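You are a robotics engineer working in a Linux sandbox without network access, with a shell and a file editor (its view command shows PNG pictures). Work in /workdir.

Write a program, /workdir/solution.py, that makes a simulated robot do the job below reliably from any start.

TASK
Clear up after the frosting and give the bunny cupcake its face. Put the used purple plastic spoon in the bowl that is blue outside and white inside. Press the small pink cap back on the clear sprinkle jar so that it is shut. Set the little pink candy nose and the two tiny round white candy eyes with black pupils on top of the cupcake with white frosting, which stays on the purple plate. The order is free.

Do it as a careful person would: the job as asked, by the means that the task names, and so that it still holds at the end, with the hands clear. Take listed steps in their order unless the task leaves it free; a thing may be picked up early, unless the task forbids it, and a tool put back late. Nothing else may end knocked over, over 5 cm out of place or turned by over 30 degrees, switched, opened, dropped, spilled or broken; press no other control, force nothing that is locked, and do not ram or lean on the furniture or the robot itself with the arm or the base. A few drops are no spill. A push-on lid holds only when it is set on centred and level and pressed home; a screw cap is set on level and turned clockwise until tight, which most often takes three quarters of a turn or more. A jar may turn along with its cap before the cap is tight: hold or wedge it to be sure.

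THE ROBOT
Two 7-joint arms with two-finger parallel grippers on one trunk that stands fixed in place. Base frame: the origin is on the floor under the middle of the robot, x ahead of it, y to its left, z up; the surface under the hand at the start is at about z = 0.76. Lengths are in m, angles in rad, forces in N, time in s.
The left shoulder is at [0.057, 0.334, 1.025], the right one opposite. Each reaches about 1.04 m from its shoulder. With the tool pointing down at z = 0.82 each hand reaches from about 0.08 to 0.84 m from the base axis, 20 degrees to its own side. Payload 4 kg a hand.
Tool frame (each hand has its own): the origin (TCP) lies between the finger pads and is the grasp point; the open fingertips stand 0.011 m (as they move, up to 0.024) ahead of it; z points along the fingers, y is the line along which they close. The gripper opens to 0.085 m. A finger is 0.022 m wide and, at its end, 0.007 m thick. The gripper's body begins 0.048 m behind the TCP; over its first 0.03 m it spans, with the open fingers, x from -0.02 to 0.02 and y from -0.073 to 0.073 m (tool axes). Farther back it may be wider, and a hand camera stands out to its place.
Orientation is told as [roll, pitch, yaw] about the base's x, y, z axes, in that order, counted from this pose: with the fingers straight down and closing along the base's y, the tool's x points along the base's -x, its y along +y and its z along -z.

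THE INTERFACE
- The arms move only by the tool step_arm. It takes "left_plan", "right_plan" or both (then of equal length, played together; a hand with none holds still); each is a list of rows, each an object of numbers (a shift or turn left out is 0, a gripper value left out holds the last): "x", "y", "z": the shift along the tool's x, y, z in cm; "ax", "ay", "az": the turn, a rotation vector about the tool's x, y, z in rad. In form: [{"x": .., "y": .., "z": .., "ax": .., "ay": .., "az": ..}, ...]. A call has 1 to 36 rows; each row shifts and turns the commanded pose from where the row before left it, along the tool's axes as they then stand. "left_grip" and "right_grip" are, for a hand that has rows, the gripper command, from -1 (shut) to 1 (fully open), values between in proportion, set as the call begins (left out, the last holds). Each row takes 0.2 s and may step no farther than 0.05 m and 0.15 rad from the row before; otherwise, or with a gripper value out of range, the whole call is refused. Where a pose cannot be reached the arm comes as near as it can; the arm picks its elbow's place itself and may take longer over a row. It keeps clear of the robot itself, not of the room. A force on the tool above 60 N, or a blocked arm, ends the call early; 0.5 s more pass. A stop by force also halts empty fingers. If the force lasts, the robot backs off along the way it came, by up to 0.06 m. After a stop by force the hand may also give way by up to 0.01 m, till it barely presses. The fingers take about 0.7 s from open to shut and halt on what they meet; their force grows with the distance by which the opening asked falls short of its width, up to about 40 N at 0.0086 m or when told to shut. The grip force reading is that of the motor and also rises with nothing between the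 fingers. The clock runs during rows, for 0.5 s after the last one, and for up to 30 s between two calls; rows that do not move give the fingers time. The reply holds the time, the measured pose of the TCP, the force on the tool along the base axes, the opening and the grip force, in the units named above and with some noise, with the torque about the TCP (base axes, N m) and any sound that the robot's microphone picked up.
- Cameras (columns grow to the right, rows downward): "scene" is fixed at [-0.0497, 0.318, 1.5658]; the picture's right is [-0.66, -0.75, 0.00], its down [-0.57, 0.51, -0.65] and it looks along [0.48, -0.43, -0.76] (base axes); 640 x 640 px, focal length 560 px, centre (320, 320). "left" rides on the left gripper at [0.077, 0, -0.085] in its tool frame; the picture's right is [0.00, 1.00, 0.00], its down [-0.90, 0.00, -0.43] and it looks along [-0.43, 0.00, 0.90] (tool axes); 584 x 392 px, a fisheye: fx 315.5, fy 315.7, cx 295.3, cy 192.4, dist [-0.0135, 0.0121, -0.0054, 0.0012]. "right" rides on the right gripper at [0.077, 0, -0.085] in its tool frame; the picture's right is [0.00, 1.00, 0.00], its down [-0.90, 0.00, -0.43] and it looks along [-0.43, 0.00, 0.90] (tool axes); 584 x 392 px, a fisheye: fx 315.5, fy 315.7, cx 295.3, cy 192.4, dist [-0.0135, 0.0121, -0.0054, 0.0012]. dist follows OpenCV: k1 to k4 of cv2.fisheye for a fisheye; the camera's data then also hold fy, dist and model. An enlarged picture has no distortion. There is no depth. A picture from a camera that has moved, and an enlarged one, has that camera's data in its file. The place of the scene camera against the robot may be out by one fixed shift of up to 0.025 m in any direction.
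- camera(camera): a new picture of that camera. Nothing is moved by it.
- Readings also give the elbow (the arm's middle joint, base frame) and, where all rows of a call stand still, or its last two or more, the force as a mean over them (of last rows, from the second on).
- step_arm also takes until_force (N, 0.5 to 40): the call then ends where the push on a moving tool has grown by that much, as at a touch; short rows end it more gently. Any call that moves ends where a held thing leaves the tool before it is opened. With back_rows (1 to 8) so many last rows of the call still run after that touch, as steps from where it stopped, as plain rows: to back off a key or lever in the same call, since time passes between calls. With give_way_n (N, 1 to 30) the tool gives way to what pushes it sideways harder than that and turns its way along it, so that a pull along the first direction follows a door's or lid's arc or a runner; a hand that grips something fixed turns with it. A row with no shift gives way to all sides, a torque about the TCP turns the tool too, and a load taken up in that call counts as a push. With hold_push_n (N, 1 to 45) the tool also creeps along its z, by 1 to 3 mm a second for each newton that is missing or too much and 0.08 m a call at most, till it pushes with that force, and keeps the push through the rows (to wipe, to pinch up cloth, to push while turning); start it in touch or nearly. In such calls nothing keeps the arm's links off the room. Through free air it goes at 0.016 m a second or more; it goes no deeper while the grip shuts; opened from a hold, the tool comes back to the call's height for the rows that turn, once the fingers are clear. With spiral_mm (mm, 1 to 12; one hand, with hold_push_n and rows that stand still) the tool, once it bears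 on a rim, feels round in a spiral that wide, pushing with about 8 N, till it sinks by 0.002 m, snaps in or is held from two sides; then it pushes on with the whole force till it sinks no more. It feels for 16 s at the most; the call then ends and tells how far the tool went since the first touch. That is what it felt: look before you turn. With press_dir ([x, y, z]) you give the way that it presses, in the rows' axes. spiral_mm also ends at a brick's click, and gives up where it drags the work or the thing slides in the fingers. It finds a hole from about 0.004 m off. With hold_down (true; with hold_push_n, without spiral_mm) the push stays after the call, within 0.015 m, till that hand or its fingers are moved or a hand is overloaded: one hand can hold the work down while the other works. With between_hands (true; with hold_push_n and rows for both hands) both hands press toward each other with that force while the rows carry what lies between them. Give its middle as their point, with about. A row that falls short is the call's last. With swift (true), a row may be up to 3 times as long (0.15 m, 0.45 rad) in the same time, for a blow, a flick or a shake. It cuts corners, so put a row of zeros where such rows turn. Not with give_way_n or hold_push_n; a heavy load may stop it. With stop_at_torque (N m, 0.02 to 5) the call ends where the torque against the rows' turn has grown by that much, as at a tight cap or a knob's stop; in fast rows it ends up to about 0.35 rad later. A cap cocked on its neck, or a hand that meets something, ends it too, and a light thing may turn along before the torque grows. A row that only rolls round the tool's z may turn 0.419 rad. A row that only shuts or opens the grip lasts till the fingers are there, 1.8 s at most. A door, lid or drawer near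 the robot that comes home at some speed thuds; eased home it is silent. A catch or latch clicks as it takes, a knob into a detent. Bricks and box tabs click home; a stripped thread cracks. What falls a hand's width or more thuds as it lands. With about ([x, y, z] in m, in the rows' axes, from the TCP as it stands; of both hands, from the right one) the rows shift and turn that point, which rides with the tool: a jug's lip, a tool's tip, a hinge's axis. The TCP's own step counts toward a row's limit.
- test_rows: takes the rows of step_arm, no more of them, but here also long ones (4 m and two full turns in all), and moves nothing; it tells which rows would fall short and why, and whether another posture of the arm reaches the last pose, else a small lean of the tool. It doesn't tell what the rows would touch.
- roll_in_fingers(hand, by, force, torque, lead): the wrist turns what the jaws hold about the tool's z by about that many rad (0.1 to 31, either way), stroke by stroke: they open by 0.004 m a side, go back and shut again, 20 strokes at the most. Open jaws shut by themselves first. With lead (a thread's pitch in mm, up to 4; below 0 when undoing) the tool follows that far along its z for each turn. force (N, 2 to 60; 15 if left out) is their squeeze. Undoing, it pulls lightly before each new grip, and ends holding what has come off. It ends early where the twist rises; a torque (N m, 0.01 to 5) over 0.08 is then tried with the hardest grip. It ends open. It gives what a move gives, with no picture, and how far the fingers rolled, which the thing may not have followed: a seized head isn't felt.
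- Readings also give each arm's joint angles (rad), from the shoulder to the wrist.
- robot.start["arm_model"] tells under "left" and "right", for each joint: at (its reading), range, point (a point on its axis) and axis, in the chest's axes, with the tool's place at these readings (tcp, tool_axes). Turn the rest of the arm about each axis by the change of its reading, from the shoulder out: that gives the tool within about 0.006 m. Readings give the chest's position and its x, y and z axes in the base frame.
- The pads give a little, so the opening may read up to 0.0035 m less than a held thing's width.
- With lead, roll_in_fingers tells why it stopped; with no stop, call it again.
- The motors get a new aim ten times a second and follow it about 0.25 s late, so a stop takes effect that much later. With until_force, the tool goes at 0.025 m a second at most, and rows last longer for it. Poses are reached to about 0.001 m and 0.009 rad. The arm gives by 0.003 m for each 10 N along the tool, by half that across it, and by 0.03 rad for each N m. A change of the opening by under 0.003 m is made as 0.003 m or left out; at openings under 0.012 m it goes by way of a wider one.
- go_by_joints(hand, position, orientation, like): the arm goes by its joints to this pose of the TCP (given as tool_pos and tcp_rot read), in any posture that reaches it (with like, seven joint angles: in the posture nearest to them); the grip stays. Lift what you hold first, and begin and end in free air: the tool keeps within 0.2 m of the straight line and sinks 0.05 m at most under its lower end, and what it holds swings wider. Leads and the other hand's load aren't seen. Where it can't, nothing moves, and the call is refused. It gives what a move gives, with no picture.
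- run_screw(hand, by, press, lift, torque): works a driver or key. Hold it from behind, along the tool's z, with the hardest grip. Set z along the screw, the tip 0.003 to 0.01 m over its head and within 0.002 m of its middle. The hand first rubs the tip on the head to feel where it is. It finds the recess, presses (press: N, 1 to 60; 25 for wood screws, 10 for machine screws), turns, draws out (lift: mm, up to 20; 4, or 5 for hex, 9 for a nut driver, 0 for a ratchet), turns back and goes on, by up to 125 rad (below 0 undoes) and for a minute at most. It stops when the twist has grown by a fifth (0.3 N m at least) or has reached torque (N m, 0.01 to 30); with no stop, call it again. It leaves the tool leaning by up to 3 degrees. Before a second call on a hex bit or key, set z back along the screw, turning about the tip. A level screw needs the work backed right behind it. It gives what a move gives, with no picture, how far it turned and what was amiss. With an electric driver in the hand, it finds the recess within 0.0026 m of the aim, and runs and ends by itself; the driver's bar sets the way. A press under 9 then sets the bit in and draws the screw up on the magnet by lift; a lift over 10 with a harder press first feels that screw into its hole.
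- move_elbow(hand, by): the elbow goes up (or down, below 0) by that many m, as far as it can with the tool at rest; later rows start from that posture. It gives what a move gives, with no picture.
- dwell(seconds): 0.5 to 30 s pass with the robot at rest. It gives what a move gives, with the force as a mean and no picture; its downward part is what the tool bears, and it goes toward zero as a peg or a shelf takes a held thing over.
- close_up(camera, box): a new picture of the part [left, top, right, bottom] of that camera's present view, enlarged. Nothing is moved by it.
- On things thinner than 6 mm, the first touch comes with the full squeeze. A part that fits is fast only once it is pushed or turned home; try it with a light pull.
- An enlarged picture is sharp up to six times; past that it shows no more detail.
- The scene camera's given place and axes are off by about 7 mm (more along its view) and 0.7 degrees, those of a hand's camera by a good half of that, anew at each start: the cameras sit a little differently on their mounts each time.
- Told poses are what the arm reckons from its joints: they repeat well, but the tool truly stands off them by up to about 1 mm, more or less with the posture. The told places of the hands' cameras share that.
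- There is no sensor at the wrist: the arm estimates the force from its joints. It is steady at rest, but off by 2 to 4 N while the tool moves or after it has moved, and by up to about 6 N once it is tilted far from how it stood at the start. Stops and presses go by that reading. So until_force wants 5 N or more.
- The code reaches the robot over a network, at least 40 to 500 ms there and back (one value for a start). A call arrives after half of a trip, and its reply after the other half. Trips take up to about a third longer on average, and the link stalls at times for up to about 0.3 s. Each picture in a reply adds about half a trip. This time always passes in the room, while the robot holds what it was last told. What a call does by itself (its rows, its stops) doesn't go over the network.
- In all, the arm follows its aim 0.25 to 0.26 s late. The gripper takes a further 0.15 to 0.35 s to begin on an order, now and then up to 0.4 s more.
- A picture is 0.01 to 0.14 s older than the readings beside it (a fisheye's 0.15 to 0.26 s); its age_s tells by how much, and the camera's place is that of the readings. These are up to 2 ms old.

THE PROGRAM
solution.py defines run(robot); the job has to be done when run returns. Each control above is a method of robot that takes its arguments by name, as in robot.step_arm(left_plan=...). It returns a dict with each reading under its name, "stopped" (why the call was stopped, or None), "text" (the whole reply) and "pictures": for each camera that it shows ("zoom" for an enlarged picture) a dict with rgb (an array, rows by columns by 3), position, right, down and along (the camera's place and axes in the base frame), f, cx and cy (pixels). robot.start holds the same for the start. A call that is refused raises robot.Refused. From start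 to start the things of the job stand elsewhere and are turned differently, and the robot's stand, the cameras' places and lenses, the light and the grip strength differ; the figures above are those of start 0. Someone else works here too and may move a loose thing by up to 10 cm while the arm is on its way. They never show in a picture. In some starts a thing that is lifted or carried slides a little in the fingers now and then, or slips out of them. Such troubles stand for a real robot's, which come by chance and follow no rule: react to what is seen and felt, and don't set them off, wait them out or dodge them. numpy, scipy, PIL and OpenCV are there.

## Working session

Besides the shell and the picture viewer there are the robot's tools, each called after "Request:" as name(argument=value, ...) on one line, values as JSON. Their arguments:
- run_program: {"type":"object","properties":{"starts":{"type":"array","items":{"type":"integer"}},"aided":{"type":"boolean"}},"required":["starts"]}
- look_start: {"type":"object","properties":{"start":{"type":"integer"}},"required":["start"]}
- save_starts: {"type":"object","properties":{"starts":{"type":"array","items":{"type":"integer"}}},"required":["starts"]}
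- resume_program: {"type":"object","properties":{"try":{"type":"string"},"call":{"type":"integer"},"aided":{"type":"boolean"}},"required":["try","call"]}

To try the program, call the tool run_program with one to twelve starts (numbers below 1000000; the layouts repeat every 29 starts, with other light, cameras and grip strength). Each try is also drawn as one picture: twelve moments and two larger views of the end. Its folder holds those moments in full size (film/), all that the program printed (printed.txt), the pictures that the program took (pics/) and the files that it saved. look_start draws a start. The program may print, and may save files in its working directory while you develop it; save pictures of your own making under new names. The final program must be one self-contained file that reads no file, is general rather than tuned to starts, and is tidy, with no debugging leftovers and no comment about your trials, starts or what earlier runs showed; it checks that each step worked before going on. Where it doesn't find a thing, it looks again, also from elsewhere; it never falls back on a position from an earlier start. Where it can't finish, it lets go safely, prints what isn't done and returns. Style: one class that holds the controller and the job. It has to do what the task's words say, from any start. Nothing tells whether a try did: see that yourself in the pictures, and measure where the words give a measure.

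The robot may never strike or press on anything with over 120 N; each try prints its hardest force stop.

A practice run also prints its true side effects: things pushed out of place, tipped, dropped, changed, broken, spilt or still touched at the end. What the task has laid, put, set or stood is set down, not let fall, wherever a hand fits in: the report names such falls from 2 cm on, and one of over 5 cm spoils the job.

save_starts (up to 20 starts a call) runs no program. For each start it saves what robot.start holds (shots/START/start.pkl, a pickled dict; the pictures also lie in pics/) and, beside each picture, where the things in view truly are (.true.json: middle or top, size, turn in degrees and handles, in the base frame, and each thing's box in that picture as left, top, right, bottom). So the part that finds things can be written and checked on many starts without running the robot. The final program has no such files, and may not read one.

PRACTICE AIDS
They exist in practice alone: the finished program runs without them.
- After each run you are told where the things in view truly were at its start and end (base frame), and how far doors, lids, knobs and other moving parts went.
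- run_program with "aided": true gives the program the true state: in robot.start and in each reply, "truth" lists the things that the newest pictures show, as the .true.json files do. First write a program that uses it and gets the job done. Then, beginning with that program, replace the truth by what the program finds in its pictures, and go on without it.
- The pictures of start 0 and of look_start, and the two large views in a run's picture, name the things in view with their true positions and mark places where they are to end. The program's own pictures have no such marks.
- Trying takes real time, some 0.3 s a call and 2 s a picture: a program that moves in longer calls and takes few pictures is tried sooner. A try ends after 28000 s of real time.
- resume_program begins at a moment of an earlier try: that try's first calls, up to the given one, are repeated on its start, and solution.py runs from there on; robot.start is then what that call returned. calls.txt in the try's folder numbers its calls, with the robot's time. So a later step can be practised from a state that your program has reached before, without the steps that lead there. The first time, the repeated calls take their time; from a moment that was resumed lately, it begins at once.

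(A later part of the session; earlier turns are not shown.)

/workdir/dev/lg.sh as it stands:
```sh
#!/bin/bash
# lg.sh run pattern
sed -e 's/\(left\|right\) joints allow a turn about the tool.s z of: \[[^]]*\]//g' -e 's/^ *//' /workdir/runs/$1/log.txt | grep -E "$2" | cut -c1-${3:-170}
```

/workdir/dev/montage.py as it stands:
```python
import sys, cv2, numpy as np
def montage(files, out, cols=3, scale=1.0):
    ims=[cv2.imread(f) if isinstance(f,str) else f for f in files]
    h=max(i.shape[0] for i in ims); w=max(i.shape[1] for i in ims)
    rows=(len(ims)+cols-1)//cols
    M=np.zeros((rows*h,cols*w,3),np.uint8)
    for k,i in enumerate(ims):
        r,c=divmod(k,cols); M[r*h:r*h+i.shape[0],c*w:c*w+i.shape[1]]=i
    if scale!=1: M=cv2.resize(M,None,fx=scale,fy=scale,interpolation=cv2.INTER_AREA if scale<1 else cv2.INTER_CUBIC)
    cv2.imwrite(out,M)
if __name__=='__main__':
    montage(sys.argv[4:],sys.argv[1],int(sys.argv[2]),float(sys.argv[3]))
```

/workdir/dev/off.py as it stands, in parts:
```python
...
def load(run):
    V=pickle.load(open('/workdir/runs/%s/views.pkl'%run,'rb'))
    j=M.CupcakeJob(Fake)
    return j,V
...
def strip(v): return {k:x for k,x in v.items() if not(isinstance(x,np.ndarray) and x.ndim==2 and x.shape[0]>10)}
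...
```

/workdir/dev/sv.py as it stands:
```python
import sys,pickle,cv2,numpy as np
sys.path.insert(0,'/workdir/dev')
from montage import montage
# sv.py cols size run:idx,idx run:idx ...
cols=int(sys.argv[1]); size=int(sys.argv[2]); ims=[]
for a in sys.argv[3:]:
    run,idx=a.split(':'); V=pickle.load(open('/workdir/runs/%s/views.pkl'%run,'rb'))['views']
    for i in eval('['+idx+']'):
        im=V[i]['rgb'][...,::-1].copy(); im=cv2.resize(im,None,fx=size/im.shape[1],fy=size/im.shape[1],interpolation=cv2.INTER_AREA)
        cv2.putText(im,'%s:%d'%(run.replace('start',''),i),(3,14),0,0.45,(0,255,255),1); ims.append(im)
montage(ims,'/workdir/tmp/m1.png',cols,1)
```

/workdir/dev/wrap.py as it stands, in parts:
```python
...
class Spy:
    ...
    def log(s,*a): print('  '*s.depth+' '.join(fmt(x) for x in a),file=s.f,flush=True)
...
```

View /workdir/tmp/m1.png

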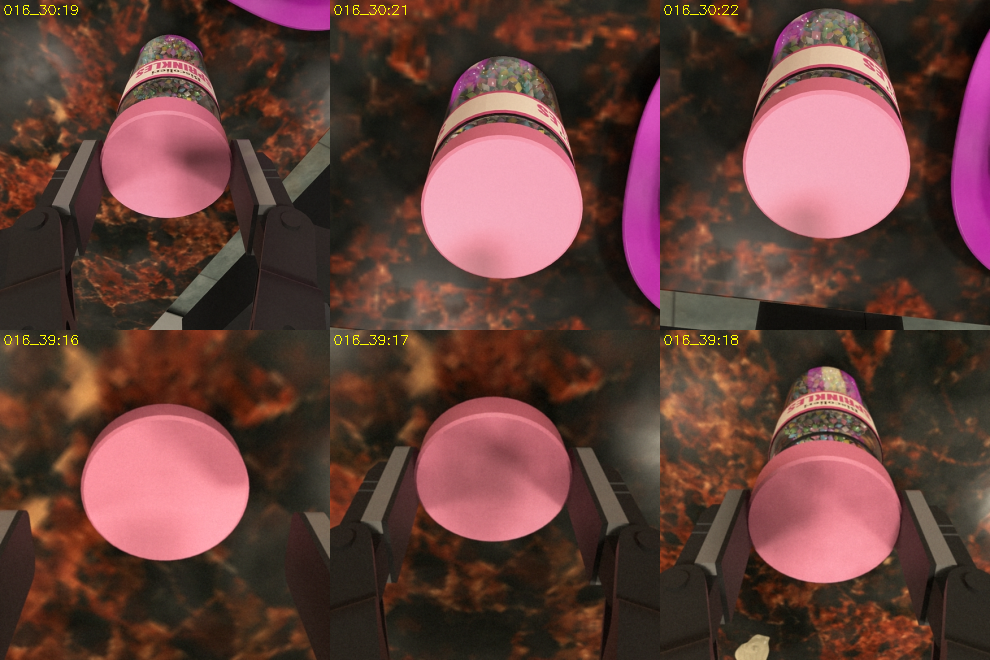

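```bash
cd /workdir; cat > dev/t_seat.py <<'EOF'
import sys,glob,re,numpy as np
rel=[]
for r in sys.argv[1:]:
  for d in sorted(glob.glob('/workdir/runs/%s_start*'%r)):
    L=[l.strip() for l in open(d+'/log.txt')]
    for i,l in enumerate(L):
        if l.startswith('> centre_cap left 0.0030'):
            yaw=[float(x.split()[5]) for x in L[:i] if x.startswith('< best_pose')][-1]
            num=lambda s:np.array([float(x) for x in s.replace(',',' ').split()])
            blk=L[i:i+40]
            E=[num(re.search(r'mm \[([^]]*)\]',x).group(1)) for x in blk if 'ERR[' in x][:2]
            P=[num(re.search(r'\[([^]]*)\]',x).group(1)) for x in blk if x.startswith('< measure_')][:2]
            mv=[x for x in blk if re.match(r'#\d+ l',x)]; before=[x for x in L[:i] if re.match(r'#\d+ l',x)][-1]
            pos=lambda x:num(re.search(r'\[([^]]*)\]',x).group(1)); F=lambda x:num(re.search(r'F \[([^]]*)\]',x).group(1))
            k=[n for n,x in enumerate(mv) if ' n16 ' in x or ' n12 ' in x][0]
            R=np.array([[-np.cos(yaw),-np.sin(yaw)],[-np.sin(yaw),np.cos(yaw)]])
            resid=((P[1]+pos(mv[k])-pos(before))-P[0])[:2]*1000
            e=R@(E[0]-E[1]); rel.append(e)
            print(d[-11:],'true-measured offset (tool xy)',e.round(1),'left by arm',(R@resid).round(1),'touch z %.4f then %.4f F %.1f'%(pos(mv[k])[2],pos(mv[k+1])[2],F(mv[k+1])[2]),'moved',(R@(pos(mv[k+1])-pos(mv[k]))[:2]*1000).round(1))
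print(np.mean(rel,0),np.std(rel,0))
EOF
python3 dev/t_seat.py 015 016
```

```text
015_start13 true-measured offset (tool xy) [-0.  -0.4] left by arm [0.  0.2] touch z 0.8786 then 0.8758 F 9.8 moved [1.2 0.3]
/015_start2 true-measured offset (tool xy) [ 0.5 -0.2] left by arm [-0.7  0.1] touch z 0.8854 then 0.8754 F 7.9 moved [ 0.5 -0.9]
015_start29 true-measured offset (tool xy) [1.3 0.1] left by arm [0.  0.7] touch z 0.8853 then 0.8771 F 7.7 moved [1.8 0.2]
/015_start9 true-measured offset (tool xy) [0.3 0.5] left by arm [0.2 0.3] touch z 0.8786 then 0.8715 F 10.5 moved [ 0.4 -0.9]
016_start30 true-measured offset (tool xy) [-0.   0.2] left by arm [ 0.3 -0.3] touch z 0.8842 then 0.8787 F 14.5 moved [ 0.3 -0.6]
016_start36 true-measured offset (tool xy) [ 0.2 -0.4] left by arm [-0.1 -0.6] touch z 0.8779 then 0.8756 F 13.2 moved [ 0.1 -0.3]
/016_start4 true-measured offset (tool xy) [0.9 0.2] left by arm [ 0.4 -0.3] touch z 0.8832 then 0.8801 F 10.1 moved [ 0.1 -1.2]
016_start40 true-measured offset (tool xy) [-0.4 -0.4] left by arm [ 0.2 -0.5] touch z 0.8809 then 0.8769 F 12.4 moved [0.8 0. ]
016_start41 true-measured offset (tool xy) [-0.1 -0. ] left by arm [ 0.1 -0.5] touch z 0.8858 then 0.8790 F 5.9 moved [-0.4  0.2]
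016_start45 true-measured offset (tool xy) [-0.1 -0.2] left by arm [ 0.2 -0.3] touch z 0.8782 then 0.8759 F 12.4 moved [ 0.1 -0.2]
016_start46 true-measured offset (tool xy) [ 0.  -0.3] left by arm [0.5 0.3] touch z 0.8777 then 0.8719 F 10.6 moved [1. 0.]
[ 0.24313006 -0.08124342] [0.45571685 0.28646811]
```

```bash
cd /workdir; for r in 013_start4 015_start13 016_start39 015_start29 015_start2 015_start9 016_start30 016_start4 016_start36 016_start40 016_start41 016_start45 016_start46; do echo -n "$r: "; dev/lg.sh $r '.' 200 | awk '/> (grasp|close_on) [a-z]* nose/{p=1;n=0} p&&/^#[0-9]* [lr] /{match($0,/w 0\.[0-9]* g[0-9.]*/); w=substr($0,RSTART+2,RLENGTH-2); if(w!~/^0.02/) printf "%s %s | ",$3,w; if($0~/left the tool/) printf "LOST"} /> lose|> let_go/{if(p) exit}'; echo; done | cut -c1-200; python3 - <<'EOF'
import pickle,numpy as np
for r in '013_start4 015_start13 016_start39 015_start29 015_start2 015_start9 016_start30 016_start4 016_start36 016_start40 016_start41 016_start45 016_start46'.split():
    V=pickle.load(open('/workdir/runs/%s/views.pkl'%r,'rb'))['views']
    out=[]
    for v in V:
        if v['load'] and v['load']['kind']=='nose':
            t=[t for t in v['truth'] if t['name']=='candy nose']
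            if t: T=v['tool'][1]; out.append((round((t[0]['yaw']-np.degrees(np.arctan2(T[1,0],T[0,0])))%360),t[0]['tilt'],((np.array(t[0]['centre'])-v['tool'][0])@T*1000).round(0).tolist()))
    print(r,out[:3], t[0]['size'] if t else '')
EOF
python3 dev/sv.py 4 300 013_start4:$(python3 -c "
import pickle
V=pickle.load(open('/workdir/runs/013_start4/views.pkl','rb'))['views']
print([i for i,v in enumerate(V) if v['load'] and v['load']['kind']=='nose'][0])") 015_start13:23 016_start39:37,40
```

```text
013_start4: t265.6 0.0120 g16.0 | t267.6 0.0120 g15.9 | t273.4 0.0120 g15.7 | t276.5 0.0120 g15.8 | t279.7 0.0007 g1.4 | LOST
015_start13: t145.3 0.0115 g22.6 | t148.1 0.0115 g22.6 | t153.6 0.0115 g22.3 | t156.2 0.0059 g0.1 | LOST
016_start39: t158.5 0.0151 g0.8 | t160.2 0.0117 g15.9 | t162.8 0.0117 g16.0 | t168.4 0.0047 g0.1 | LOST
015_start29: t118.2 0.0121 g15.8 | t120.8 0.0121 g15.3 | t126.2 0.0121 g15.4 | t129.2 0.0121 g15.8 | t131.6 0.0121 g15.8 | 
015_start2: t258.0 0.0115 g16.3 | t260.7 0.0115 g16.5 | t265.6 0.0115 g16.4 | t268.9 0.0115 g15.8 | t271.6 0.0115 g16.6 | 
015_start9: t299.6 0.0120 g21.1 | t302.2 0.0120 g20.9 | t307.8 0.0120 g20.6 | t310.8 0.0120 g20.8 | t313.2 0.0120 g21.3 | 
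016_start30: t212.3 0.0111 g20.3 | t214.8 0.0111 g19.8 | t219.9 0.0111 g19.7 | 
016_start4: t135.3 0.0115 g18.9 | t138.1 0.0115 g19.8 | t143.8 0.0115 g19.0 | 
016_start36: t128.3 0.0120 g18.5 | t131.2 0.0120 g18.6 | t135.6 0.0120 g18.3 | 
016_start40: t120.8 0.0117 g10.0 | t123.4 0.0117 g10.8 | t129.4 0.0117 g10.3 | 
016_start41: t152.2 0.0121 g24.9 | t155.2 0.0121 g24.8 | t160.8 0.0121 g24.8 | 
016_start45: t112.2 0.0112 g16.6 | t114.9 0.0112 g16.5 | t119.2 0.0112 g16.8 | 
016_start46: t113.8 0.0179 g0.0 | t115.4 0.0125 g25.1 | t118.0 0.0125 g24.1 | t122.6 0.0125 g24.4 | 
013_start4 [(118, 0, [2.0, -0.0, 22.0]), (118, 0, [1.0, 0.0, 21.0]), (118, 1, [2.0, -0.0, 22.0])] [0.012, 0.012, 0.005]
015_start13 [(49, 0, [0.0, -1.0, 22.0]), (49, 0, [1.0, -1.0, 22.0])] [0.012, 0.012, 0.005]
016_start39 [(48, 1, [0.0, -1.0, 22.0])] [0.012, 0.012, 0.005]
015_start29 [(124, 0, [-1.0, -1.0, 22.0]), (124, 0, [0.0, -0.0, 23.0]), (124, 0, [0.0, -1.0, 22.0])] [0.012, 0.012, 0.005]
015_start2 [(2, 0, [2.0, -0.0, 22.0]), (2, 0, [1.0, -1.0, 22.0]), (2, 0, [1.0, -1.0, 22.0])] [0.012, 0.012, 0.005]
015_start9 [(77, 1, [-1.0, 0.0, 23.0]), (77, 1, [-1.0, -0.0, 23.0]), (77, 1, [-2.0, 0.0, 22.0])] [0.012, 0.012, 0.005]
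016_start30 [(208, 1, [-1.0, 0.0, 22.0]), (208, 0, [0.0, 1.0, 21.0])] [0.012, 0.012, 0.005]
016_start4 [(107, 1, [1.0, -1.0, 22.0]), (107, 1, [1.0, -0.0, 22.0])] [0.012, 0.012, 0.005]
016_start36 [(229, 0, [1.0, 2.0, 22.0]), (229, 0, [1.0, 0.0, 22.0])] [0.012, 0.012, 0.005]
016_start40 [(134, 0, [-1.0, -1.0, 23.0]), (134, 0, [-0.0, -0.0, 23.0])] [0.012, 0.012, 0.005]
016_start41 [(56, 0, [1.0, -1.0, 21.0]), (56, 0, [1.0, -1.0, 22.0])] [0.012, 0.012, 0.005]
016_start45 [(345, 0, [1.0, 0.0, 22.0]), (345, 0, [1.0, 1.0, 22.0])] [0.012, 0.012, 0.005]
016_start46 [(85, 0, [-1.0, -0.0, 21.0]), (85, 1, [-1.0, -1.0, 22.0])] [0.012, 0.012, 0.005]
```

View /workdir/tmp/m1.png

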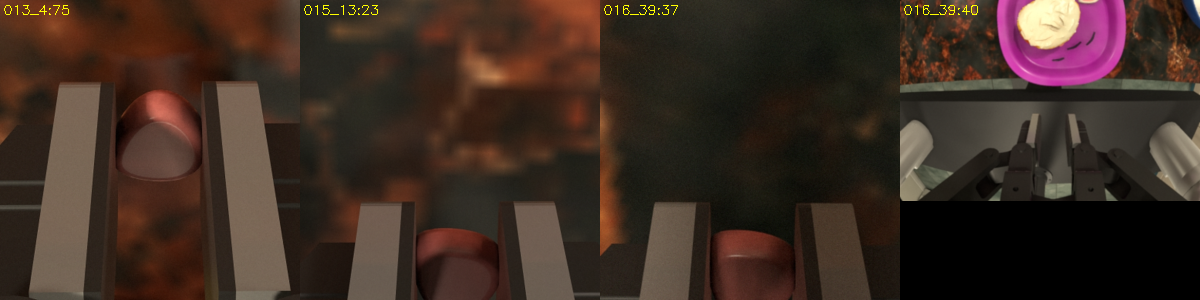

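```bash
cd /workdir; ls; ls src dev; wc -l src/*; cat src/00_head* src/05_move* src/10_camera*
```

```text
dev
pics
runs
shots
solution.py
src
start0
tmp
dev:
aided1.py
build.sh
core.py
geo.py
helpers.py
lg.sh
montage.py
off.py
showviews.py
sum.py
sv.py
t_cal.py
t_candy.py
t_col.py
t_col2.py
t_crop.py
t_det.py
t_dim.py
t_fe.py
t_fing.py
t_hover.py
t_lab.py
t_lay.py
t_map.py
t_ov.py
t_rebase.py
t_rel.py
t_seat.py
t_slide.py
t_tab.py
t_wb.py
wrap.py
x_eye.py

src:
00_head.py
05_move.py
10_camera.py
20_find.py
30_room.py
40_look.py
50_job.py
90_run.py
   59 src/00_head.py
  144 src/05_move.py
  175 src/10_camera.py
  151 src/20_find.py
   80 src/30_room.py
  218 src/40_look.py
  286 src/50_job.py
    4 src/90_run.py
 1117 total
"""Shuts the sprinkle jar, gives the cupcake its face and puts the spoon in the bowl."""
import cv2
import numpy as np
from scipy import ndimage
from scipy.optimize import least_squares, minimize
from scipy.spatial.transform import Rotation

PI = np.pi
UP = np.array([0.0, 0.0, 1.0])
RAISED = np.array([0.0, 0.0, 1.0, 0.0, 0.0])
UPRIGHT = np.array([1.0, 1.0, 1.0, 1.0, 0.0])
HANDS = ("left", "right")
SIDE = {"left": 1.0, "right": -1.0}
SHOULDER = np.array([0.06, 0.33, 1.025])
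ARM_LENGTH = 0.727  # shoulder to wrist, with the elbow still a little bent
HAND_LENGTH = 0.31  # wrist to TCP
TABLE = 0.76
AREA = (0.16, 0.96, -0.76, 0.64)
LEVELS = np.array([4, 12, 20, 28, 36, 46, 56, 66, 78, 90, 105, 120, 140, 160, 175, 190]) / 1000

# Radius and height of the things; the cupcake's height is with its plate.
SIZE = {"cap": (0.0264, 0.010), "jar": (0.0262, 0.104), "bowl": (0.075, 0.068), "cupcake": (0.038, 0.051),
        "nose": (0.006, 0.005), "eye": (0.0045, 0.004), "spoon": (0.0725, 0.012)}
LABEL = (0.0615, 0.084)  # heights of the edges of the label's light band
# Opening on the way down, opening asked for the hold, height of the last look before a thing is taken.
# An eye is a small dome that springs out of a firm grip, so it is only just pinched.
GRIPS = {"cap": (0.068, 0.050, 0.03), "nose": (0.022, 0.006, 0.033), "eye": (0.018, 0.0078, 0.033),
         "spoon": (0.028, 0.003, 0.07)}
# Places of the face's parts, from the middle of the frosting.
FACE = {"nose": [(0.021, 0.0, 0.0)], "eye": [(0.005, 0.016, 0.0), (0.005, -0.016, 0.0)]}
# Poses are (x, y, z, yaw, lean): the TCP's place, its turn about the vertical, its tilt about the closing line.
SURVEY = {"left": [(0.52, 0.40, 1.03, 1.5 * PI), (0.52, 0.20, 1.00, 1.5 * PI), (0.58, 0.18, 1.03, PI),
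                   (0.52, 0.22, 1.03, 0.5 * PI), (0.52, 0.00, 1.00, 0.5 * PI)],
          "right": [(0.52, -0.02, 1.00, 1.5 * PI), (0.52, -0.28, 1.03, 1.5 * PI), (0.55, -0.32, 1.03, PI),
                    (0.52, -0.20, 1.00, 0.5 * PI), (0.52, -0.48, 1.03, 0.5 * PI)]}


class CupcakeJob:
    """The controller and the job. A step that goes wrong raises RuntimeError and is tried anew."""

    def __init__(self, robot):
        self.robot = robot
        self.state = robot.start
        self.lens = {}
        for hand in HANDS:
            view, (place, turn) = robot.start["pictures"][hand], self.pose(hand)
            self.lens[hand] = dict(view, hand=hand, turn=turn, from_tcp=(view["position"] - place) @ self.axes(view))
        self.mount = {hand: np.zeros(6) for hand in HANDS}
        self.gain = {hand: np.ones(3) for hand in HANDS}
        self.middle = {}
        self.votes = None
        self.known = {kind: [] for kind in SIZE}
        self.face = {kind: [] for kind in FACE}
        self.load = None
        self.snapped = False
        self.overturned = False
        self.spoon_way = None
        self.swing = 0.0
        self.finished = set()

    # ---------------------------------------------------------------- moving

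    @staticmethod
    def turn(yaw, lean=0.0):
        return Rotation.from_euler("yz", [lean, yaw]).as_matrix() @ np.diag([-1.0, 1.0, -1.0])

    @staticmethod
    def apart(a, b):
        return float(np.hypot(a[0] - b[0], a[1] - b[1]))

    def pose(self, hand):
        turn = Rotation.from_euler("xyz", self.state[hand + "_tcp_rot"]).as_matrix() @ self.turn(0)
        return np.array(self.state[hand + "_tool_pos"], float), turn

    def width(self, hand):
        return self.state[hand + "_width"]

    def where(self, hand):
        """The hand's present pose; the yaw is counted on through the wrist's whole range."""
        place, turn = self.pose(hand)
        forearm = place - HAND_LENGTH * turn[:, 2] - self.state[hand + "_elbow"]
        about = np.arctan2(forearm[1], forearm[0]) + PI - SIDE[hand] * self.state[hand + "_joint angles"][6]
        yaw = np.arctan2(-turn[0, 1], turn[1, 1])
        return np.array([*place, about + (yaw - about + PI) % (2 * PI) - PI, np.arctan2(turn[2, 0], -turn[2, 2])])

    @staticmethod
    def shoulder(hand):
        return SHOULDER * [1, SIDE[hand], 1]

    def yaws(self, hand, place):
        """The least and the greatest yaw that the wrist allows over a place."""
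        way = place[:3] - self.shoulder(hand)
        return np.arctan2(way[1], way[0]) + np.array([0.9, 2 * PI - 0.9])

    def in_reach(self, hand, pose):
        """The pose, drawn toward the shoulder as far as is needed to reach it."""
        arm = pose[:3] - HAND_LENGTH * self.turn(*pose[3:])[:, 2] - self.shoulder(hand)
        out = np.hypot(arm[0], arm[1])
        excess = max(out - np.sqrt(ARM_LENGTH ** 2 - arm[2] ** 2), 0)
        return pose - np.append(arm[:2] / out * excess, np.zeros(3))

    def holding(self, point, yaw, lean, offset):
        """The pose at which a point given in the tool frame lies at a point of the room."""
        return np.array([*(point - self.turn(yaw, lean) @ offset), yaw, lean])

    def rows(self, hand, path, pace):
        place, turn = self.pose(hand)
        last, rows = self.where(hand), []
        for goal in path:
            count = max(np.linalg.norm((goal - last)[:3]) / pace, np.abs(goal - last)[3:].sum() / 0.12, 1)
            for pose in np.linspace(last, goal, int(np.ceil(count)) + 1)[1:]:
                new = self.turn(*pose[3:])
                values = (*(100 * turn.T @ (pose[:3] - place)), *Rotation.from_matrix(turn.T @ new).as_rotvec())
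                rows.append(dict(zip(("x", "y", "z", "ax", "ay", "az"), map(float, values))))
                place, turn = pose[:3], new
            last = goal
        return rows

    def play(self, plans, rest=0, width=None, **limits):
        """Plays rows, then some still ones. Tells whether a touch that was asked for ended them."""
        count = max(map(len, plans.values())) + rest
        for first in range(0, count, 36):
            call = {hand + "_plan": (rows + [{"x": 0.0}] * count)[first:min(first + 36, count)]
                    for hand, rows in plans.items()}
            if width is not None:
                call.update({hand + "_grip": float(np.clip(width / 0.0425 - 1, -1, 1)) for hand in plans})
            self.state = self.robot.step_arm(**call, **limits)
            self.snapped |= any(line.startswith("heard") and "snap" in line for line in self.state["text"].split("\n"))
            why = self.state["stopped"] or ""
            if "as much as was asked" in why:
                return True
            if "left the tool" in why:
                if not self.load:
                    return False
                self.lose()
            if why or "out of reach" in self.state["text"]:
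                raise RuntimeError(why or "a pose is out of reach")
        return False

    def move(self, hand, pose, pace=0.04, rest=3, **options):
        return self.play({hand: self.rows(hand, [pose], pace)}, rest, **options)

    def shift(self, hand, way, pace, rest=0, **options):
        """Shifts the commanded pose without turning it."""
        count = int(np.ceil(np.linalg.norm(way) / pace))
        row = dict(zip("xyz", map(float, 100 * self.pose(hand)[1].T @ way / count)))
        return self.play({hand: [row] * count}, rest, **options)

    def settle(self, hand, pose):
        """Takes out what is left of the way to a pose; the arm doesn't follow the smallest steps."""
        for _ in range(2):
            miss = pose[:3] - self.pose(hand)[0]
            if np.linalg.norm(miss) > 0.0008:
                self.shift(hand, miss, 0.005, rest=3)

    def lower(self, hand, pose):
        """Comes down to a pose through what should be free air."""
        if self.move(hand, pose, pace=0.005, until_force=9):
            raise RuntimeError("the hand met something on its way down")

    def touch(self, hand, depth, force=5, pace=0.001):
        return self.shift(hand, -depth * UP, pace, until_force=force)

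    def grip(self, hand, width, rest=4):
        self.play({hand: []}, rest, width)

    def rise(self, hand, by, pace=0.02, **options):
        self.move(hand, self.in_reach(hand, self.where(hand) + by * RAISED), pace, **options)

    def travel(self, hand, goal, width=None):
        """Goes to a pose, or as far over it as is needed, on a level that clears all that lies on the way."""
        gap, pace, bends = (0.016, 0.02, (0, 0.06, -0.06, 0.12, -0.12)) if self.load else (0.02, 0.03, (0,))
        relief, = self.relief([pace])
        body = self.body(max(self.width(hand), width or 0))
        start = self.where(hand)
        count = int(max(self.apart(start, goal) / pace, np.abs(goal - start)[3:].sum() / 0.12)) + 2
        across = np.cross(UP, (goal - start)[:3]) / max(self.apart(start, goal), 0.1)
        routes = []
        for bend in bends:
            path = np.linspace(start, goal, count)
            path[:, :3] += bend * np.sin(np.linspace(0, PI, count))[:, None] * across
            need = [self.lowest(pose, body, relief) + gap for pose in path]
            path[:, 2] = max(*need, start[2], goal[2])
            routes.append((path[0, 2] + 0.2 * abs(bend), [*path, goal + max(need[-1] - goal[2], 0) * RAISED]))
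        path = min(routes, key=lambda route: route[0])[1]
        self.play({hand: self.rows(hand, [self.in_reach(hand, pose) for pose in path], 1.4 * pace)}, 3, width)

    def hover(self, hand, pose, width=None):
        self.travel(hand, pose, width)
        if self.where(hand)[2] > pose[2] + 0.002:
            self.lower(hand, pose)

    def park(self, hand):
        goal = np.array([0.36, 0.48 * SIDE[hand], 1.04, PI, 0])
        if np.linalg.norm(self.pose(hand)[0] - goal[:3]) > 0.05:
            self.travel(hand, goal)

    def hand_for(self, *places):
        """The hand that reaches these places best."""
        return min(HANDS, key=lambda hand: max(self.apart(place, self.shoulder(hand)) for place in places))

    def serves(self, hand, place):
        return SIDE[hand] * place[1] > -0.3 and 0.12 < self.apart(place, self.shoulder(hand)) < 0.85

    # ---------------------------------------------------------------- cameras

    @staticmethod
    def axes(view):
        return np.column_stack([view["right"], view["down"], view["along"]])

    def eye_of(self, view, mount=None):
        """Place and axes (columns right, down, along) of a view, with the mount's error taken out."""
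        mount = self.mount[view["hand"]] if mount is None else mount
        axes = self.axes(view)
        return view["position"] + axes @ mount[:3], axes @ Rotation.from_rotvec(mount[3:]).as_matrix()

    @staticmethod
    def fisheye(view, angle):
        k, s = view["dist"], angle * angle
        return angle * (1 + s * (k[0] + s * (k[1] + s * (k[2] + s * k[3]))))

    def pixels(self, view, points):
        place, axes = self.eye_of(view)
        x, y, z = np.moveaxis(((points - place) @ axes).astype(np.float32), -1, 0)
        if "dist" in view:
            off = np.hypot(x, y) + 1e-9
            scale = self.fisheye(view, np.minimum(np.arctan2(off, z), 1.4)) / off
        else:
            scale = 1 / np.maximum(z, 1e-6)
        return np.stack([view["cx"] + view["f"] * x * scale,
                         view["cy"] + view.get("fy", view["f"]) * y * scale], -1).astype(np.float32)

    def rays(self, view, pixels):
        """Directions of pixels in the camera's own axes."""
        x = (pixels[..., 0] - view["cx"]) / view["f"]
        y = (pixels[..., 1] - view["cy"]) / view.get("fy", view["f"])
        if "dist" not in view:
            return np.stack([x, y, np.ones_like(x)], -1)
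        off = np.hypot(x, y) + 1e-9
        angle = off.copy()
        for _ in range(4):
            angle += off - self.fisheye(view, angle)
        return np.stack([np.sin(angle) * x / off, np.sin(angle) * y / off, np.cos(angle)], -1)

    def on_plane(self, view, rays, z, mount=None):
        place, axes = self.eye_of(view, mount)
        way = rays @ axes.T
        return place + way * ((z - place[2]) / np.minimum(way[..., 2:], -1e-3))

    @staticmethod
    def sample(image, pixels):
        flat = pixels.reshape(-1, pixels.shape[-2], 2)
        out = cv2.remap(image, flat, None, cv2.INTER_LINEAR)
        return out.reshape(pixels.shape[:-1] + image.shape[2:])

    @staticmethod
    def grid(bounds, step, z):
        """Points of a level map; its rows run along the base's x, its columns along y."""
        x, y = np.meshgrid(np.arange(bounds[0], bounds[1] + step / 2, step),
                           np.arange(bounds[2], bounds[3] + step / 2, step), indexing="ij")
        return np.stack([x, y, np.full_like(x, z)], -1)

    @staticmethod
    def around(point, half):
        return point[0] - half, point[0] + half, point[1] - half, point[1] + half

    def unroll(self, view, points, layer="rgb"):
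        """What a view shows at these points, and where the hand leaves it in sight."""
        pixels = self.pixels(view, points)
        return self.sample(view[layer], pixels), self.sample(view["clear"], pixels) > 250

    @staticmethod
    def reach(width):
        """How far the fingertips stand ahead of the TCP."""
        return float(np.interp(width, [0, 0.021, 0.04, 0.054, 0.068, 0.085],
                               [0.0239, 0.0243, 0.0228, 0.0205, 0.0175, 0.0114]))

    def hand_boxes(self, width):
        """The hand as boxes (low and high corner) in its tool frame; the fingers come first."""
        half, tip = width / 2, self.reach(width)
        boxes = []
        for low, high in (([-0.011, half, tip - 0.038], [0.011, half + 0.007, tip]),
                          ([-0.013, half + 0.006, tip - 0.045], [0.013, half + 0.0135, tip - 0.006]),
                          ([-0.019, min(half, 0.02), tip - 0.062], [0.019, half + 0.033, tip - 0.040])):
            boxes += [(low, high), ([low[0], -high[1], low[2]], [high[0], -low[1], high[2]])]
        boxes += [([-0.021, -0.060, -0.056], [0.021, 0.060, -0.036]),
                  ([-0.021, -0.073, -0.095], [0.021, 0.073, -0.052]),
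                  ([-0.040, -0.040, -0.200], [0.040, 0.040, -0.093]),
                  ([-0.055, -0.018, -0.200], [-0.030, 0.018, -0.082]),
                  ([0.030, -0.017, -0.200], [0.099, 0.017, -0.081]),
                  ([0.030, -0.046, -0.200], [0.078, 0.046, -0.133])]
        return np.array(boxes)

    def clear_mask(self, view):
        """255 where the camera looks past its own fingers."""
        rows, cols = view["rgb"].shape[:2]
        pixels = np.stack(np.meshgrid(np.arange(1.5, cols, 4), np.arange(1.5, rows, 4)), -1)
        place, axes = self.eye_of(view)
        tcp, turn = view["tool"]
        way = self.rays(view, pixels) @ (turn.T @ axes).T + 1e-9
        origin = turn.T @ (place - tcp)
        margin = 0.002 if self.mount[view["hand"]].any() else 0.007
        clear = np.ones(way.shape[:2], bool)
        for low, high in self.hand_boxes(view["width"])[:8]:
            a, b = (low - margin - origin) / way, (high + margin - origin) / way
            clear &= np.minimum(a, b).max(-1) > np.maximum(a, b).min(-1)
        return cv2.resize(clear.astype(np.uint8) * 255, (cols, rows), interpolation=cv2.INTER_NEAREST)

    def white_balance(self, views):
        """Gains for red, green and blue that make the light sides of the fingers a plain grey."""
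        greys = []
        for view in views:
            place, turn = view["tool"]
            sides = [[0.011, side * (view["width"] / 2 + 0.004), z] for side in (-1, 1) for z in np.linspace(-0.018, 0.004, 12)]
            greys += list(self.unroll(view, place + np.array([sides]) @ turn.T)[0][0])
        grey = np.median(greys, 0) + 0.5
        return grey.mean() / grey

    def table_matches(self, views, slack):
        """Patches of the table's pattern seen in two views, as {(view, view): (rays, rays)}."""
        step, half = 0.0015, 13
        points = self.grid(AREA, step, TABLE)
        wide = half + slack
        maps = []
        for view in views:
            rgb, seen = self.unroll(view, points)
            grey = np.log(rgb.astype(np.float32) @ np.float32([0.5, 0.3, 0.2]) + 20)
            whole = cv2.erode(seen.astype(np.uint8), np.ones((2 * wide + 1,) * 2, np.uint8), borderValue=0)
            maps.append((cv2.GaussianBlur(grey, (0, 0), 0.7) - cv2.GaussianBlur(grey, (0, 0), 4), whole))
        places = np.array([self.eye_of(view)[0] for view in views])
        pairs = {}
        for r in range(wide, points.shape[0] - wide, 22):
            for c in range(wide, points.shape[1] - wide, 22):
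                far = np.linalg.norm(places - points[r, c], axis=1)
                good = [i for i in np.argsort(far) if maps[i][1][r, c] and far[i] < 0.52]
                for j in good[1:]:
                    patch = maps[good[0]][0][r - half:r + half + 1, c - half:c + half + 1]
                    if np.percentile(np.abs(patch), 40) < 0.015:
                        break
                    fit = cv2.matchTemplate(maps[j][0][r - wide:r + wide + 1, c - wide:c + wide + 1],
                                            patch, cv2.TM_CCOEFF_NORMED)
                    peak = self.peak(fit)
                    if fit.max() > 0.7 and 0 < min(peak) and max(peak) < 2 * slack:
                        shift = np.append((peak - slack) * step, 0)
                        pairs.setdefault((good[0], j), []).append((points[r, c], points[r, c] + shift))
        return {pair: [self.rays(views[i], self.pixels(views[i], np.array(spots)[:, k]).astype(float))
                       for k, i in enumerate(pair)] for pair, spots in pairs.items()}

    @staticmethod
    def peak(score):
        """Row and column of a map's highest point, between its cells."""
        r, c = np.unravel_index(np.argmax(score), score.shape)
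        spot = np.array([r, c], float)
        if 0 < r < score.shape[0] - 1 and 0 < c < score.shape[1] - 1:
            for k, (a, b, d) in enumerate((score[r - 1:r + 2, c], score[r, c - 1:c + 2])):
                spot[k] += 0.5 * (a - d) / min(a - 2 * b + d, -1e-9)
        return spot

    def calibrate(self, views):
        """Finds how the hand cameras sit on their mounts: all views must agree on the table's pattern."""
        def misses(guess):
            mounts = dict(zip(HANDS, guess.reshape(2, 6)))
            out = [guess / np.tile(np.repeat([0.004, 0.007], 3), 2)]
            for pair, rays in matches.items():
                a, b = (self.on_plane(views[i], ray, TABLE, mounts[views[i]["hand"]])
                        for i, ray in zip(pair, rays))
                out.append((a - b)[:, :2].ravel() / 0.001)
            return np.concatenate(out)

        for slack, losses in ((14, ("soft_l1", "cauchy")), (3, ("cauchy",))):
            matches = self.table_matches(views, slack)
            guess = np.concatenate([self.mount[hand] for hand in HANDS])
            for loss in losses:
                guess = least_squares(misses, guess, loss=loss, x_scale=0.005).x
            self.mount = dict(zip(HANDS, guess.reshape(2, 6)))
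            self.gain = {hand: self.white_balance([view for view in views if view["hand"] == hand]) for hand in HANDS}
            for view in views:
                self.prepare(view)
```

```bash
cd /workdir; cat src/20_find* src/30_room*
```

```text
    # ---------------------------------------------------------------- finding things

    def prepare(self, view):
        """Adds to a view the layers by which things are told apart."""
        gain = self.gain[view["hand"]]
        rgb = np.minimum(view["rgb"] * gain / 255, gain.min()).astype(np.float32)
        rgb = cv2.GaussianBlur(rgb, (0, 0), 0.6 if "dist" in view else 1.0)
        hue, sat, val = cv2.split(cv2.cvtColor(rgb, cv2.COLOR_RGB2HSV))
        red, green, blue = cv2.split(rgb)

        def tone(low, high, least, most=1.0, dim=0.15):
            return ((hue - low) % 360 < high - low) & (sat >= least) & (sat <= most) & (val > dim)

        def spread(a, b):
            return cv2.blur(a * b, (7, 7)) - cv2.blur(a, (7, 7)) * cv2.blur(b, (7, 7))

        warm, cool = red - green, (red + green) / 2 - blue
        ww, cc, wc = spread(warm, warm), spread(cool, cool), spread(warm, cool)
        colours = np.sqrt(np.maximum((ww + cc) / 2 - np.sqrt((ww - cc) ** 2 / 4 + wc ** 2), 0))
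        mean = cv2.blur(rgb, (9, 9))
        drab = (mean.max(-1) < 0.55) & (mean.min(-1) > 0.55 * mean.max(-1))
        layers = {"pale": rgb.min(-1), "green": green, "light": np.log(green + 0.03), "blush": warm / (red + 0.02),
                  "sprinkles": drab * np.clip(colours / max(np.median(colours), 0.003) - 1.3, 0, 1),
                  "white": tone(25, 130, 0, 0.35, 0.35) | tone(0, 360, 0, 0.16, 0.42),
                  "salmon": tone(-30, 14, 0.12, 0.6, 0.25), "pink": tone(-62, -14, 0.11, 0.55, 0.22),
                  "violet": tone(-105, -77, 0.35), "plate": tone(-75, -40, 0.35),
                  "mint": tone(135, 185, 0.35, dim=0.3), "blue": tone(195, 245, 0.45, dim=0.1)}
        rough = spread(val, val) > 0.012 ** 2
        table = tone(0, 360, 0, 0.33, -1) & (val < 0.4) | (val < 0.1)
        table |= tone(-14, 42, 0.2, dim=0) & (val < 0.8) & (rough | (val < 0.3)) & (layers["pale"] < 0.3)
        layers["table"] = cv2.morphologyEx(table.astype(np.uint8), cv2.MORPH_OPEN, np.ones((3, 3), np.uint8))
        view.update({name: layer.astype(np.float32) for name, layer in layers.items()})
        view["clear"] = self.clear_mask(view)
        return view

    @staticmethod
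    def ring(inner, outer, step):
        span = np.arange(-int(outer / step), int(outer / step) + 1) * step
        radius = np.hypot(span[:, None], span[None])
        return ((radius >= inner) & (radius <= outer)).astype(np.uint8)

    def ring_mean(self, image, inner, outer, step):
        kernel = self.ring(inner, outer, step).astype(np.float32)
        return cv2.filter2D(image, -1, kernel / kernel.sum(), borderType=cv2.BORDER_CONSTANT)

    def fuse(self, views, layer, points):
        """Mean of a layer over the views that see each point, near views counting most; and where any does."""
        total, weight = np.zeros((2,) + points.shape[:-1], np.float32)
        for view in views:
            value, seen = self.unroll(view, points, layer)
            share = seen / np.linalg.norm(points - self.eye_of(view)[0], axis=-1) ** 3
            total += value * share
            weight += share
        return total / np.maximum(weight, 1e-6), (weight > 0).astype(np.float32)

    def share(self, views, layer, points, *rings):
        """For each ring about each point of a map, how much of it shows a layer. A ring should be mostly in sight."""
        least = views[0].get("least in sight", 0.7)
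        value, seen = self.fuse(views, layer, points)
        step = points[1, 0, 0] - points[0, 0, 0]
        return [self.ring_mean(value, *ring, step) / np.maximum(self.ring_mean(seen, *ring, step), least)
                for ring in rings]

    def score_cap(self, views, points):
        inside, outside = self.share(views, "pink", points, (0, 0.025), (0.032, 0.04))
        return inside - outside

    def score_bowl(self, views, points):
        inside, outside = self.share(views, "white", points, (0.03, 0.072), (0.08, 0.09))
        spoon, = self.share(views, "violet", points, (0.03, 0.072))
        blue, = self.share(views, "blue", points, (0.06, 0.1))
        return inside + spoon - 1.2 * outside + np.minimum(5 * blue, 0.1)

    def score_cupcake(self, views, points):
        inside, outside = self.share(views, "white", points, (0, 0.03), (0.042, 0.05))
        plate, = self.share(views, "plate", points, (0.042, 0.065))
        return (inside - outside) * np.minimum(plate / 0.3, 1)

    def score_jar(self, views, points):
        """An upright tube full of many colours, with a lighter label above them."""
        heights = TABLE + np.array([0.02, 0.04, 0.068, 0.078, 0.093])
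        total, count = np.zeros((2,) + points.shape[:-1], np.float32)
        for view in views:
            way = self.eye_of(view)[0] - points
            angles = np.arctan2(way[..., 1], way[..., 0]) + np.array([-0.8, 0, 0.8])[:, None, None]
            wall = points * [1, 1, 0] + SIZE["jar"][0] * np.stack([np.cos(angles), np.sin(angles), 0 * angles], -1)
            pixels = self.pixels(view, wall + heights[:, None, None, None, None] * UP)
            light, clear = (self.sample(layer, pixels) for layer in (np.log(view["pale"] + 0.1), view["clear"]))
            band = light[2:4].mean((0, 1)) - (light[:2].mean((0, 1)) + light[4].mean(0)) / 2
            total += np.clip(band / 0.3, 0, 1) * (clear > 250).all((0, 1))
            count += (clear > 250).all((0, 1))
        filling, = self.share(views, "sprinkles", points - 0.04 * UP, (0, 0.02))
        return filling * (0.3 + 0.7 * total / np.maximum(count, min(len(views), 2)))

    def score_candy(self, views, points, kind):
        """A light spot of a candy's size, white for an eye and reddish for the nose."""
        step = points[1, 0, 0] - points[0, 0, 0]
        radius = SIZE[kind][0]
        rim = self.ring(radius + 0.004, radius + 0.0055, step)
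        lifts, blush = [], 0
        for view in views:
            pale, seen = self.unroll(view, points, "pale")
            ground = (cv2.dilate(pale, rim) + 2 * self.ring_mean(pale, radius + 0.003, radius + 0.0055, step)) / 3
            lift = (self.ring_mean(pale, 0, radius - 0.0005, step) - ground) / 0.35
            lifts.append(np.clip(lift, 0, 1.2) * cv2.erode(seen.astype(np.uint8), rim))
            blush += lifts[-1] * self.ring_mean(self.unroll(view, points, "blush")[0], 0, 0.003, step)
        blush /= np.sum(lifts, 0) + 1e-6
        suits = (0.16 - blush) / 0.08 if kind == "eye" else (blush - 0.05) / 0.08
        return np.sort(lifts, 0)[-3:].mean(0) * np.clip(suits, 0, 1)

    def spoons(self, views, points):
        """Long violet shapes, each as its middle and the way from its handle to its head."""
        step = points[1, 0, 0] - points[0, 0, 0]
        mask = (self.fuse(views, "violet", points)[0] > 0.4).astype(np.uint8)
        labels, count = ndimage.label(cv2.morphologyEx(mask, cv2.MORPH_CLOSE, self.ring(0, 0.008, step)))
        found = []
        for label in 1 + np.argsort(-ndimage.sum(mask, labels, range(1, count + 1)))[:3]:
            body = points[labels == label]
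            if len(body) * step ** 2 < 0.0008:
                continue
            way = np.linalg.svd(body - body.mean(0), full_matrices=False)[2][0]
            along = (body - body.mean(0)) @ way
            across = (body - body.mean(0)) @ np.cross(UP, way)
            low, high = along.min(), along.max()
            if 0.115 < high - low < 0.175:
                wide = [np.ptp(across[np.abs(along - end) < 0.04]) for end in (low, high)]
                found.append((body.mean(0) + way * (low + high) / 2, way * np.sign(wide[1] - wide[0] + 1e-9)))
        return found

    def spot(self, kind, views, bounds=AREA):
        """Likely places of a thing in these views, the likeliest first."""
        step, z, least = {"cap": (0.002, 0.006, 0.5), "bowl": (0.003, 0.068, 0.7), "jar": (0.004, 0.07, 0.22),
                          "cupcake": (0.002, 0.042, 0.5), "spoon": (0.002, 0.005, 0),
                          "nose": (0.0012, 0.003, 0.5), "eye": (0.0012, 0.002, 0.6)}[kind]
        points = self.grid(bounds, step, TABLE + z)
        if kind == "spoon":
            return [middle for middle, _ in self.spoons(views, points)]
        if kind in FACE:
            score = self.score_candy(views, points, kind)
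        else:
            score = getattr(self, "score_" + kind)(views, points)
        found = []
        self.scores = []
        while len(found) < 4 and score.max() > least:
            self.scores.append(round(float(score.max()), 2))
            near = np.linalg.norm(points - points.reshape(-1, 3)[np.argmax(score)], axis=-1) < 2 * SIZE[kind][0]
            weight = np.maximum(score - 0.85 * score.max(), 0) * near
            found.append((points * weight[..., None]).sum((0, 1)) / weight.sum())
            score[near] = 0
        return found

    # ---------------------------------------------------------------- room for the hand

    def carve(self, view):
        """Counts for each cell over the table how many views show it and look through it, and sums their colours."""
        points = self.grid(AREA, 0.005, TABLE) + LEVELS[:-1, None, None, None] * UP
        pixels = self.pixels(view, points)
        seen = self.sample(view["clear"], pixels) > 250
        through = self.sample(view["table"], pixels) > 0.5
        through |= (self.sample(view["plate"] + view["mint"], pixels) > 0.5) & (points[..., 2] > TABLE + 0.019)
        blush, pale = (self.sample(view[layer], pixels) for layer in ("blush", "pale"))
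        self.votes += seen * np.array([seen, through, blush, pale, blush ** 2 + pale ** 2])

    def relief(self, margins, without=None):
        """Height maps of what stands on the table, widened by each margin; without is a (place, radius) to leave out."""
        seen, through, blush, pale, squares = self.votes
        solid = (seen >= 2) & (through <= seen // 5)
        agreed = squares * seen - blush ** 2 - pale ** 2 < (0.08 * seen) ** 2
        solid = ndimage.binary_opening(solid & (agreed | (LEVELS[:-1, None, None] < 0.05)), np.ones((1, 3, 3)))
        coarse = (solid * LEVELS[1:, None, None]).max(0).astype(np.float32)
        points = self.grid(AREA, 0.002, TABLE)
        height = cv2.resize(coarse, points.shape[1::-1], interpolation=cv2.INTER_NEAREST)

        def disc(place, radius):
            return np.hypot(points[..., 0] - place[0], points[..., 1] - place[1]) <= radius

        things = [(place, *SIZE[kind]) for kind in ("bowl", "jar", "cupcake") for place in self.known[kind][:1]]
        for place, radius, top in things:
            height[disc(place, radius + 0.012)] = np.minimum(height[disc(place, radius + 0.012)], top)
        things += [(place, *SIZE[kind]) for kind in ("nose", "eye", "cap") for place in self.known[kind][:2]]
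        things += [(place, SIZE[kind][0], SIZE["cupcake"][1] + 0.012) for kind in FACE for place in self.face[kind]]
        if without:
            height[disc(*without)] = 0
        for place, radius, top in things:
            if not without or self.apart(place, without[0]) > 0.005:
                height[disc(place, radius)] = np.maximum(height[disc(place, radius)], top)
        return [TABLE + cv2.dilate(height, self.ring(0, margin + 1e-6, 0.002)) for margin in margins]

    def body(self, width, sight=False):
        """Points on the underside of the hand and of its load, in the tool frame; with sight, the camera's line too."""
        parts = [self.load["shape"]] if self.load else []
        for index, (low, high) in enumerate(self.hand_boxes(width)):
            step = 0.003 if index < 4 else 0.007
            x, y = (np.linspace(low[k], high[k], int((high[k] - low[k]) / step) + 2) for k in (0, 1))
            parts.append(np.stack(np.meshgrid(x, y, high[2]), -1).reshape(-1, 3))
        if sight:
            parts.append(np.linspace([0.012, 0, 0.004], [0.077, 0, -0.085], 20))
        return np.concatenate(parts)

    def lowest(self, pose, body, relief):
        """How low the TCP can come at a pose before the hand meets something."""
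        points = body @ self.turn(*pose[3:]).T
        cells = np.round((points[:, :2] + pose[:2] - AREA[::2]) / 0.002).astype(int)
        cells = np.clip(cells, 0, np.array(relief.shape) - 1)
        return float((relief[cells[:, 0], cells[:, 1]] - points[:, 2]).max())

    def best_pose(self, hand, poses, width, without):
        """Of these poses, the one in reach that leaves the hand most room, leans least and is turned least."""
        reliefs = self.relief((0.002, 0.004, 0.008, 0.014, 0.022), without)
        body = self.body(width, sight=True)
        now = self.where(hand)[3]

        def cost(pose):
            least, most = self.yaws(hand, pose)
            if not least <= pose[3] <= most:
                return np.inf
            above, outward = pose + 0.012 * RAISED, (pose[:3] - self.shoulder(hand)) * [1, 1, 0]
            inward = max(-self.turn(*pose[3:])[:, 2] @ outward / np.linalg.norm(outward), 0)
            clash = [np.clip(self.lowest(pose, body, relief) - pose[2] - 0.001, 0, 0.02) for relief in reliefs]
            return (np.dot(np.sqrt(clash), [60, 30, 10, 3, 1]) + 3000 * self.apart(above, self.in_reach(hand, above))
                    + 5 * abs(pose[4]) + 10 * inward ** 2 + 0.04 * abs(pose[3] - now) + 0.02 * abs(pose[3] - (least + most) / 2))

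        return min(poses, key=cost)

    def stances(self, hand, place, leans=(0, 0.07, 0.13, 0.2, 0.28, -0.13, -0.28)):
        return [(yaw, lean) for yaw in np.linspace(*self.yaws(hand, place) + [0.05, -0.05], 45) for lean in leans]

    def tips(self, hand, width, lean):
        """The point between the fingers, in the tool frame, at the height of their lowest corner."""
        return np.array([0, self.middle[hand], self.reach(width) + 0.011 * np.tan(abs(lean))])
```

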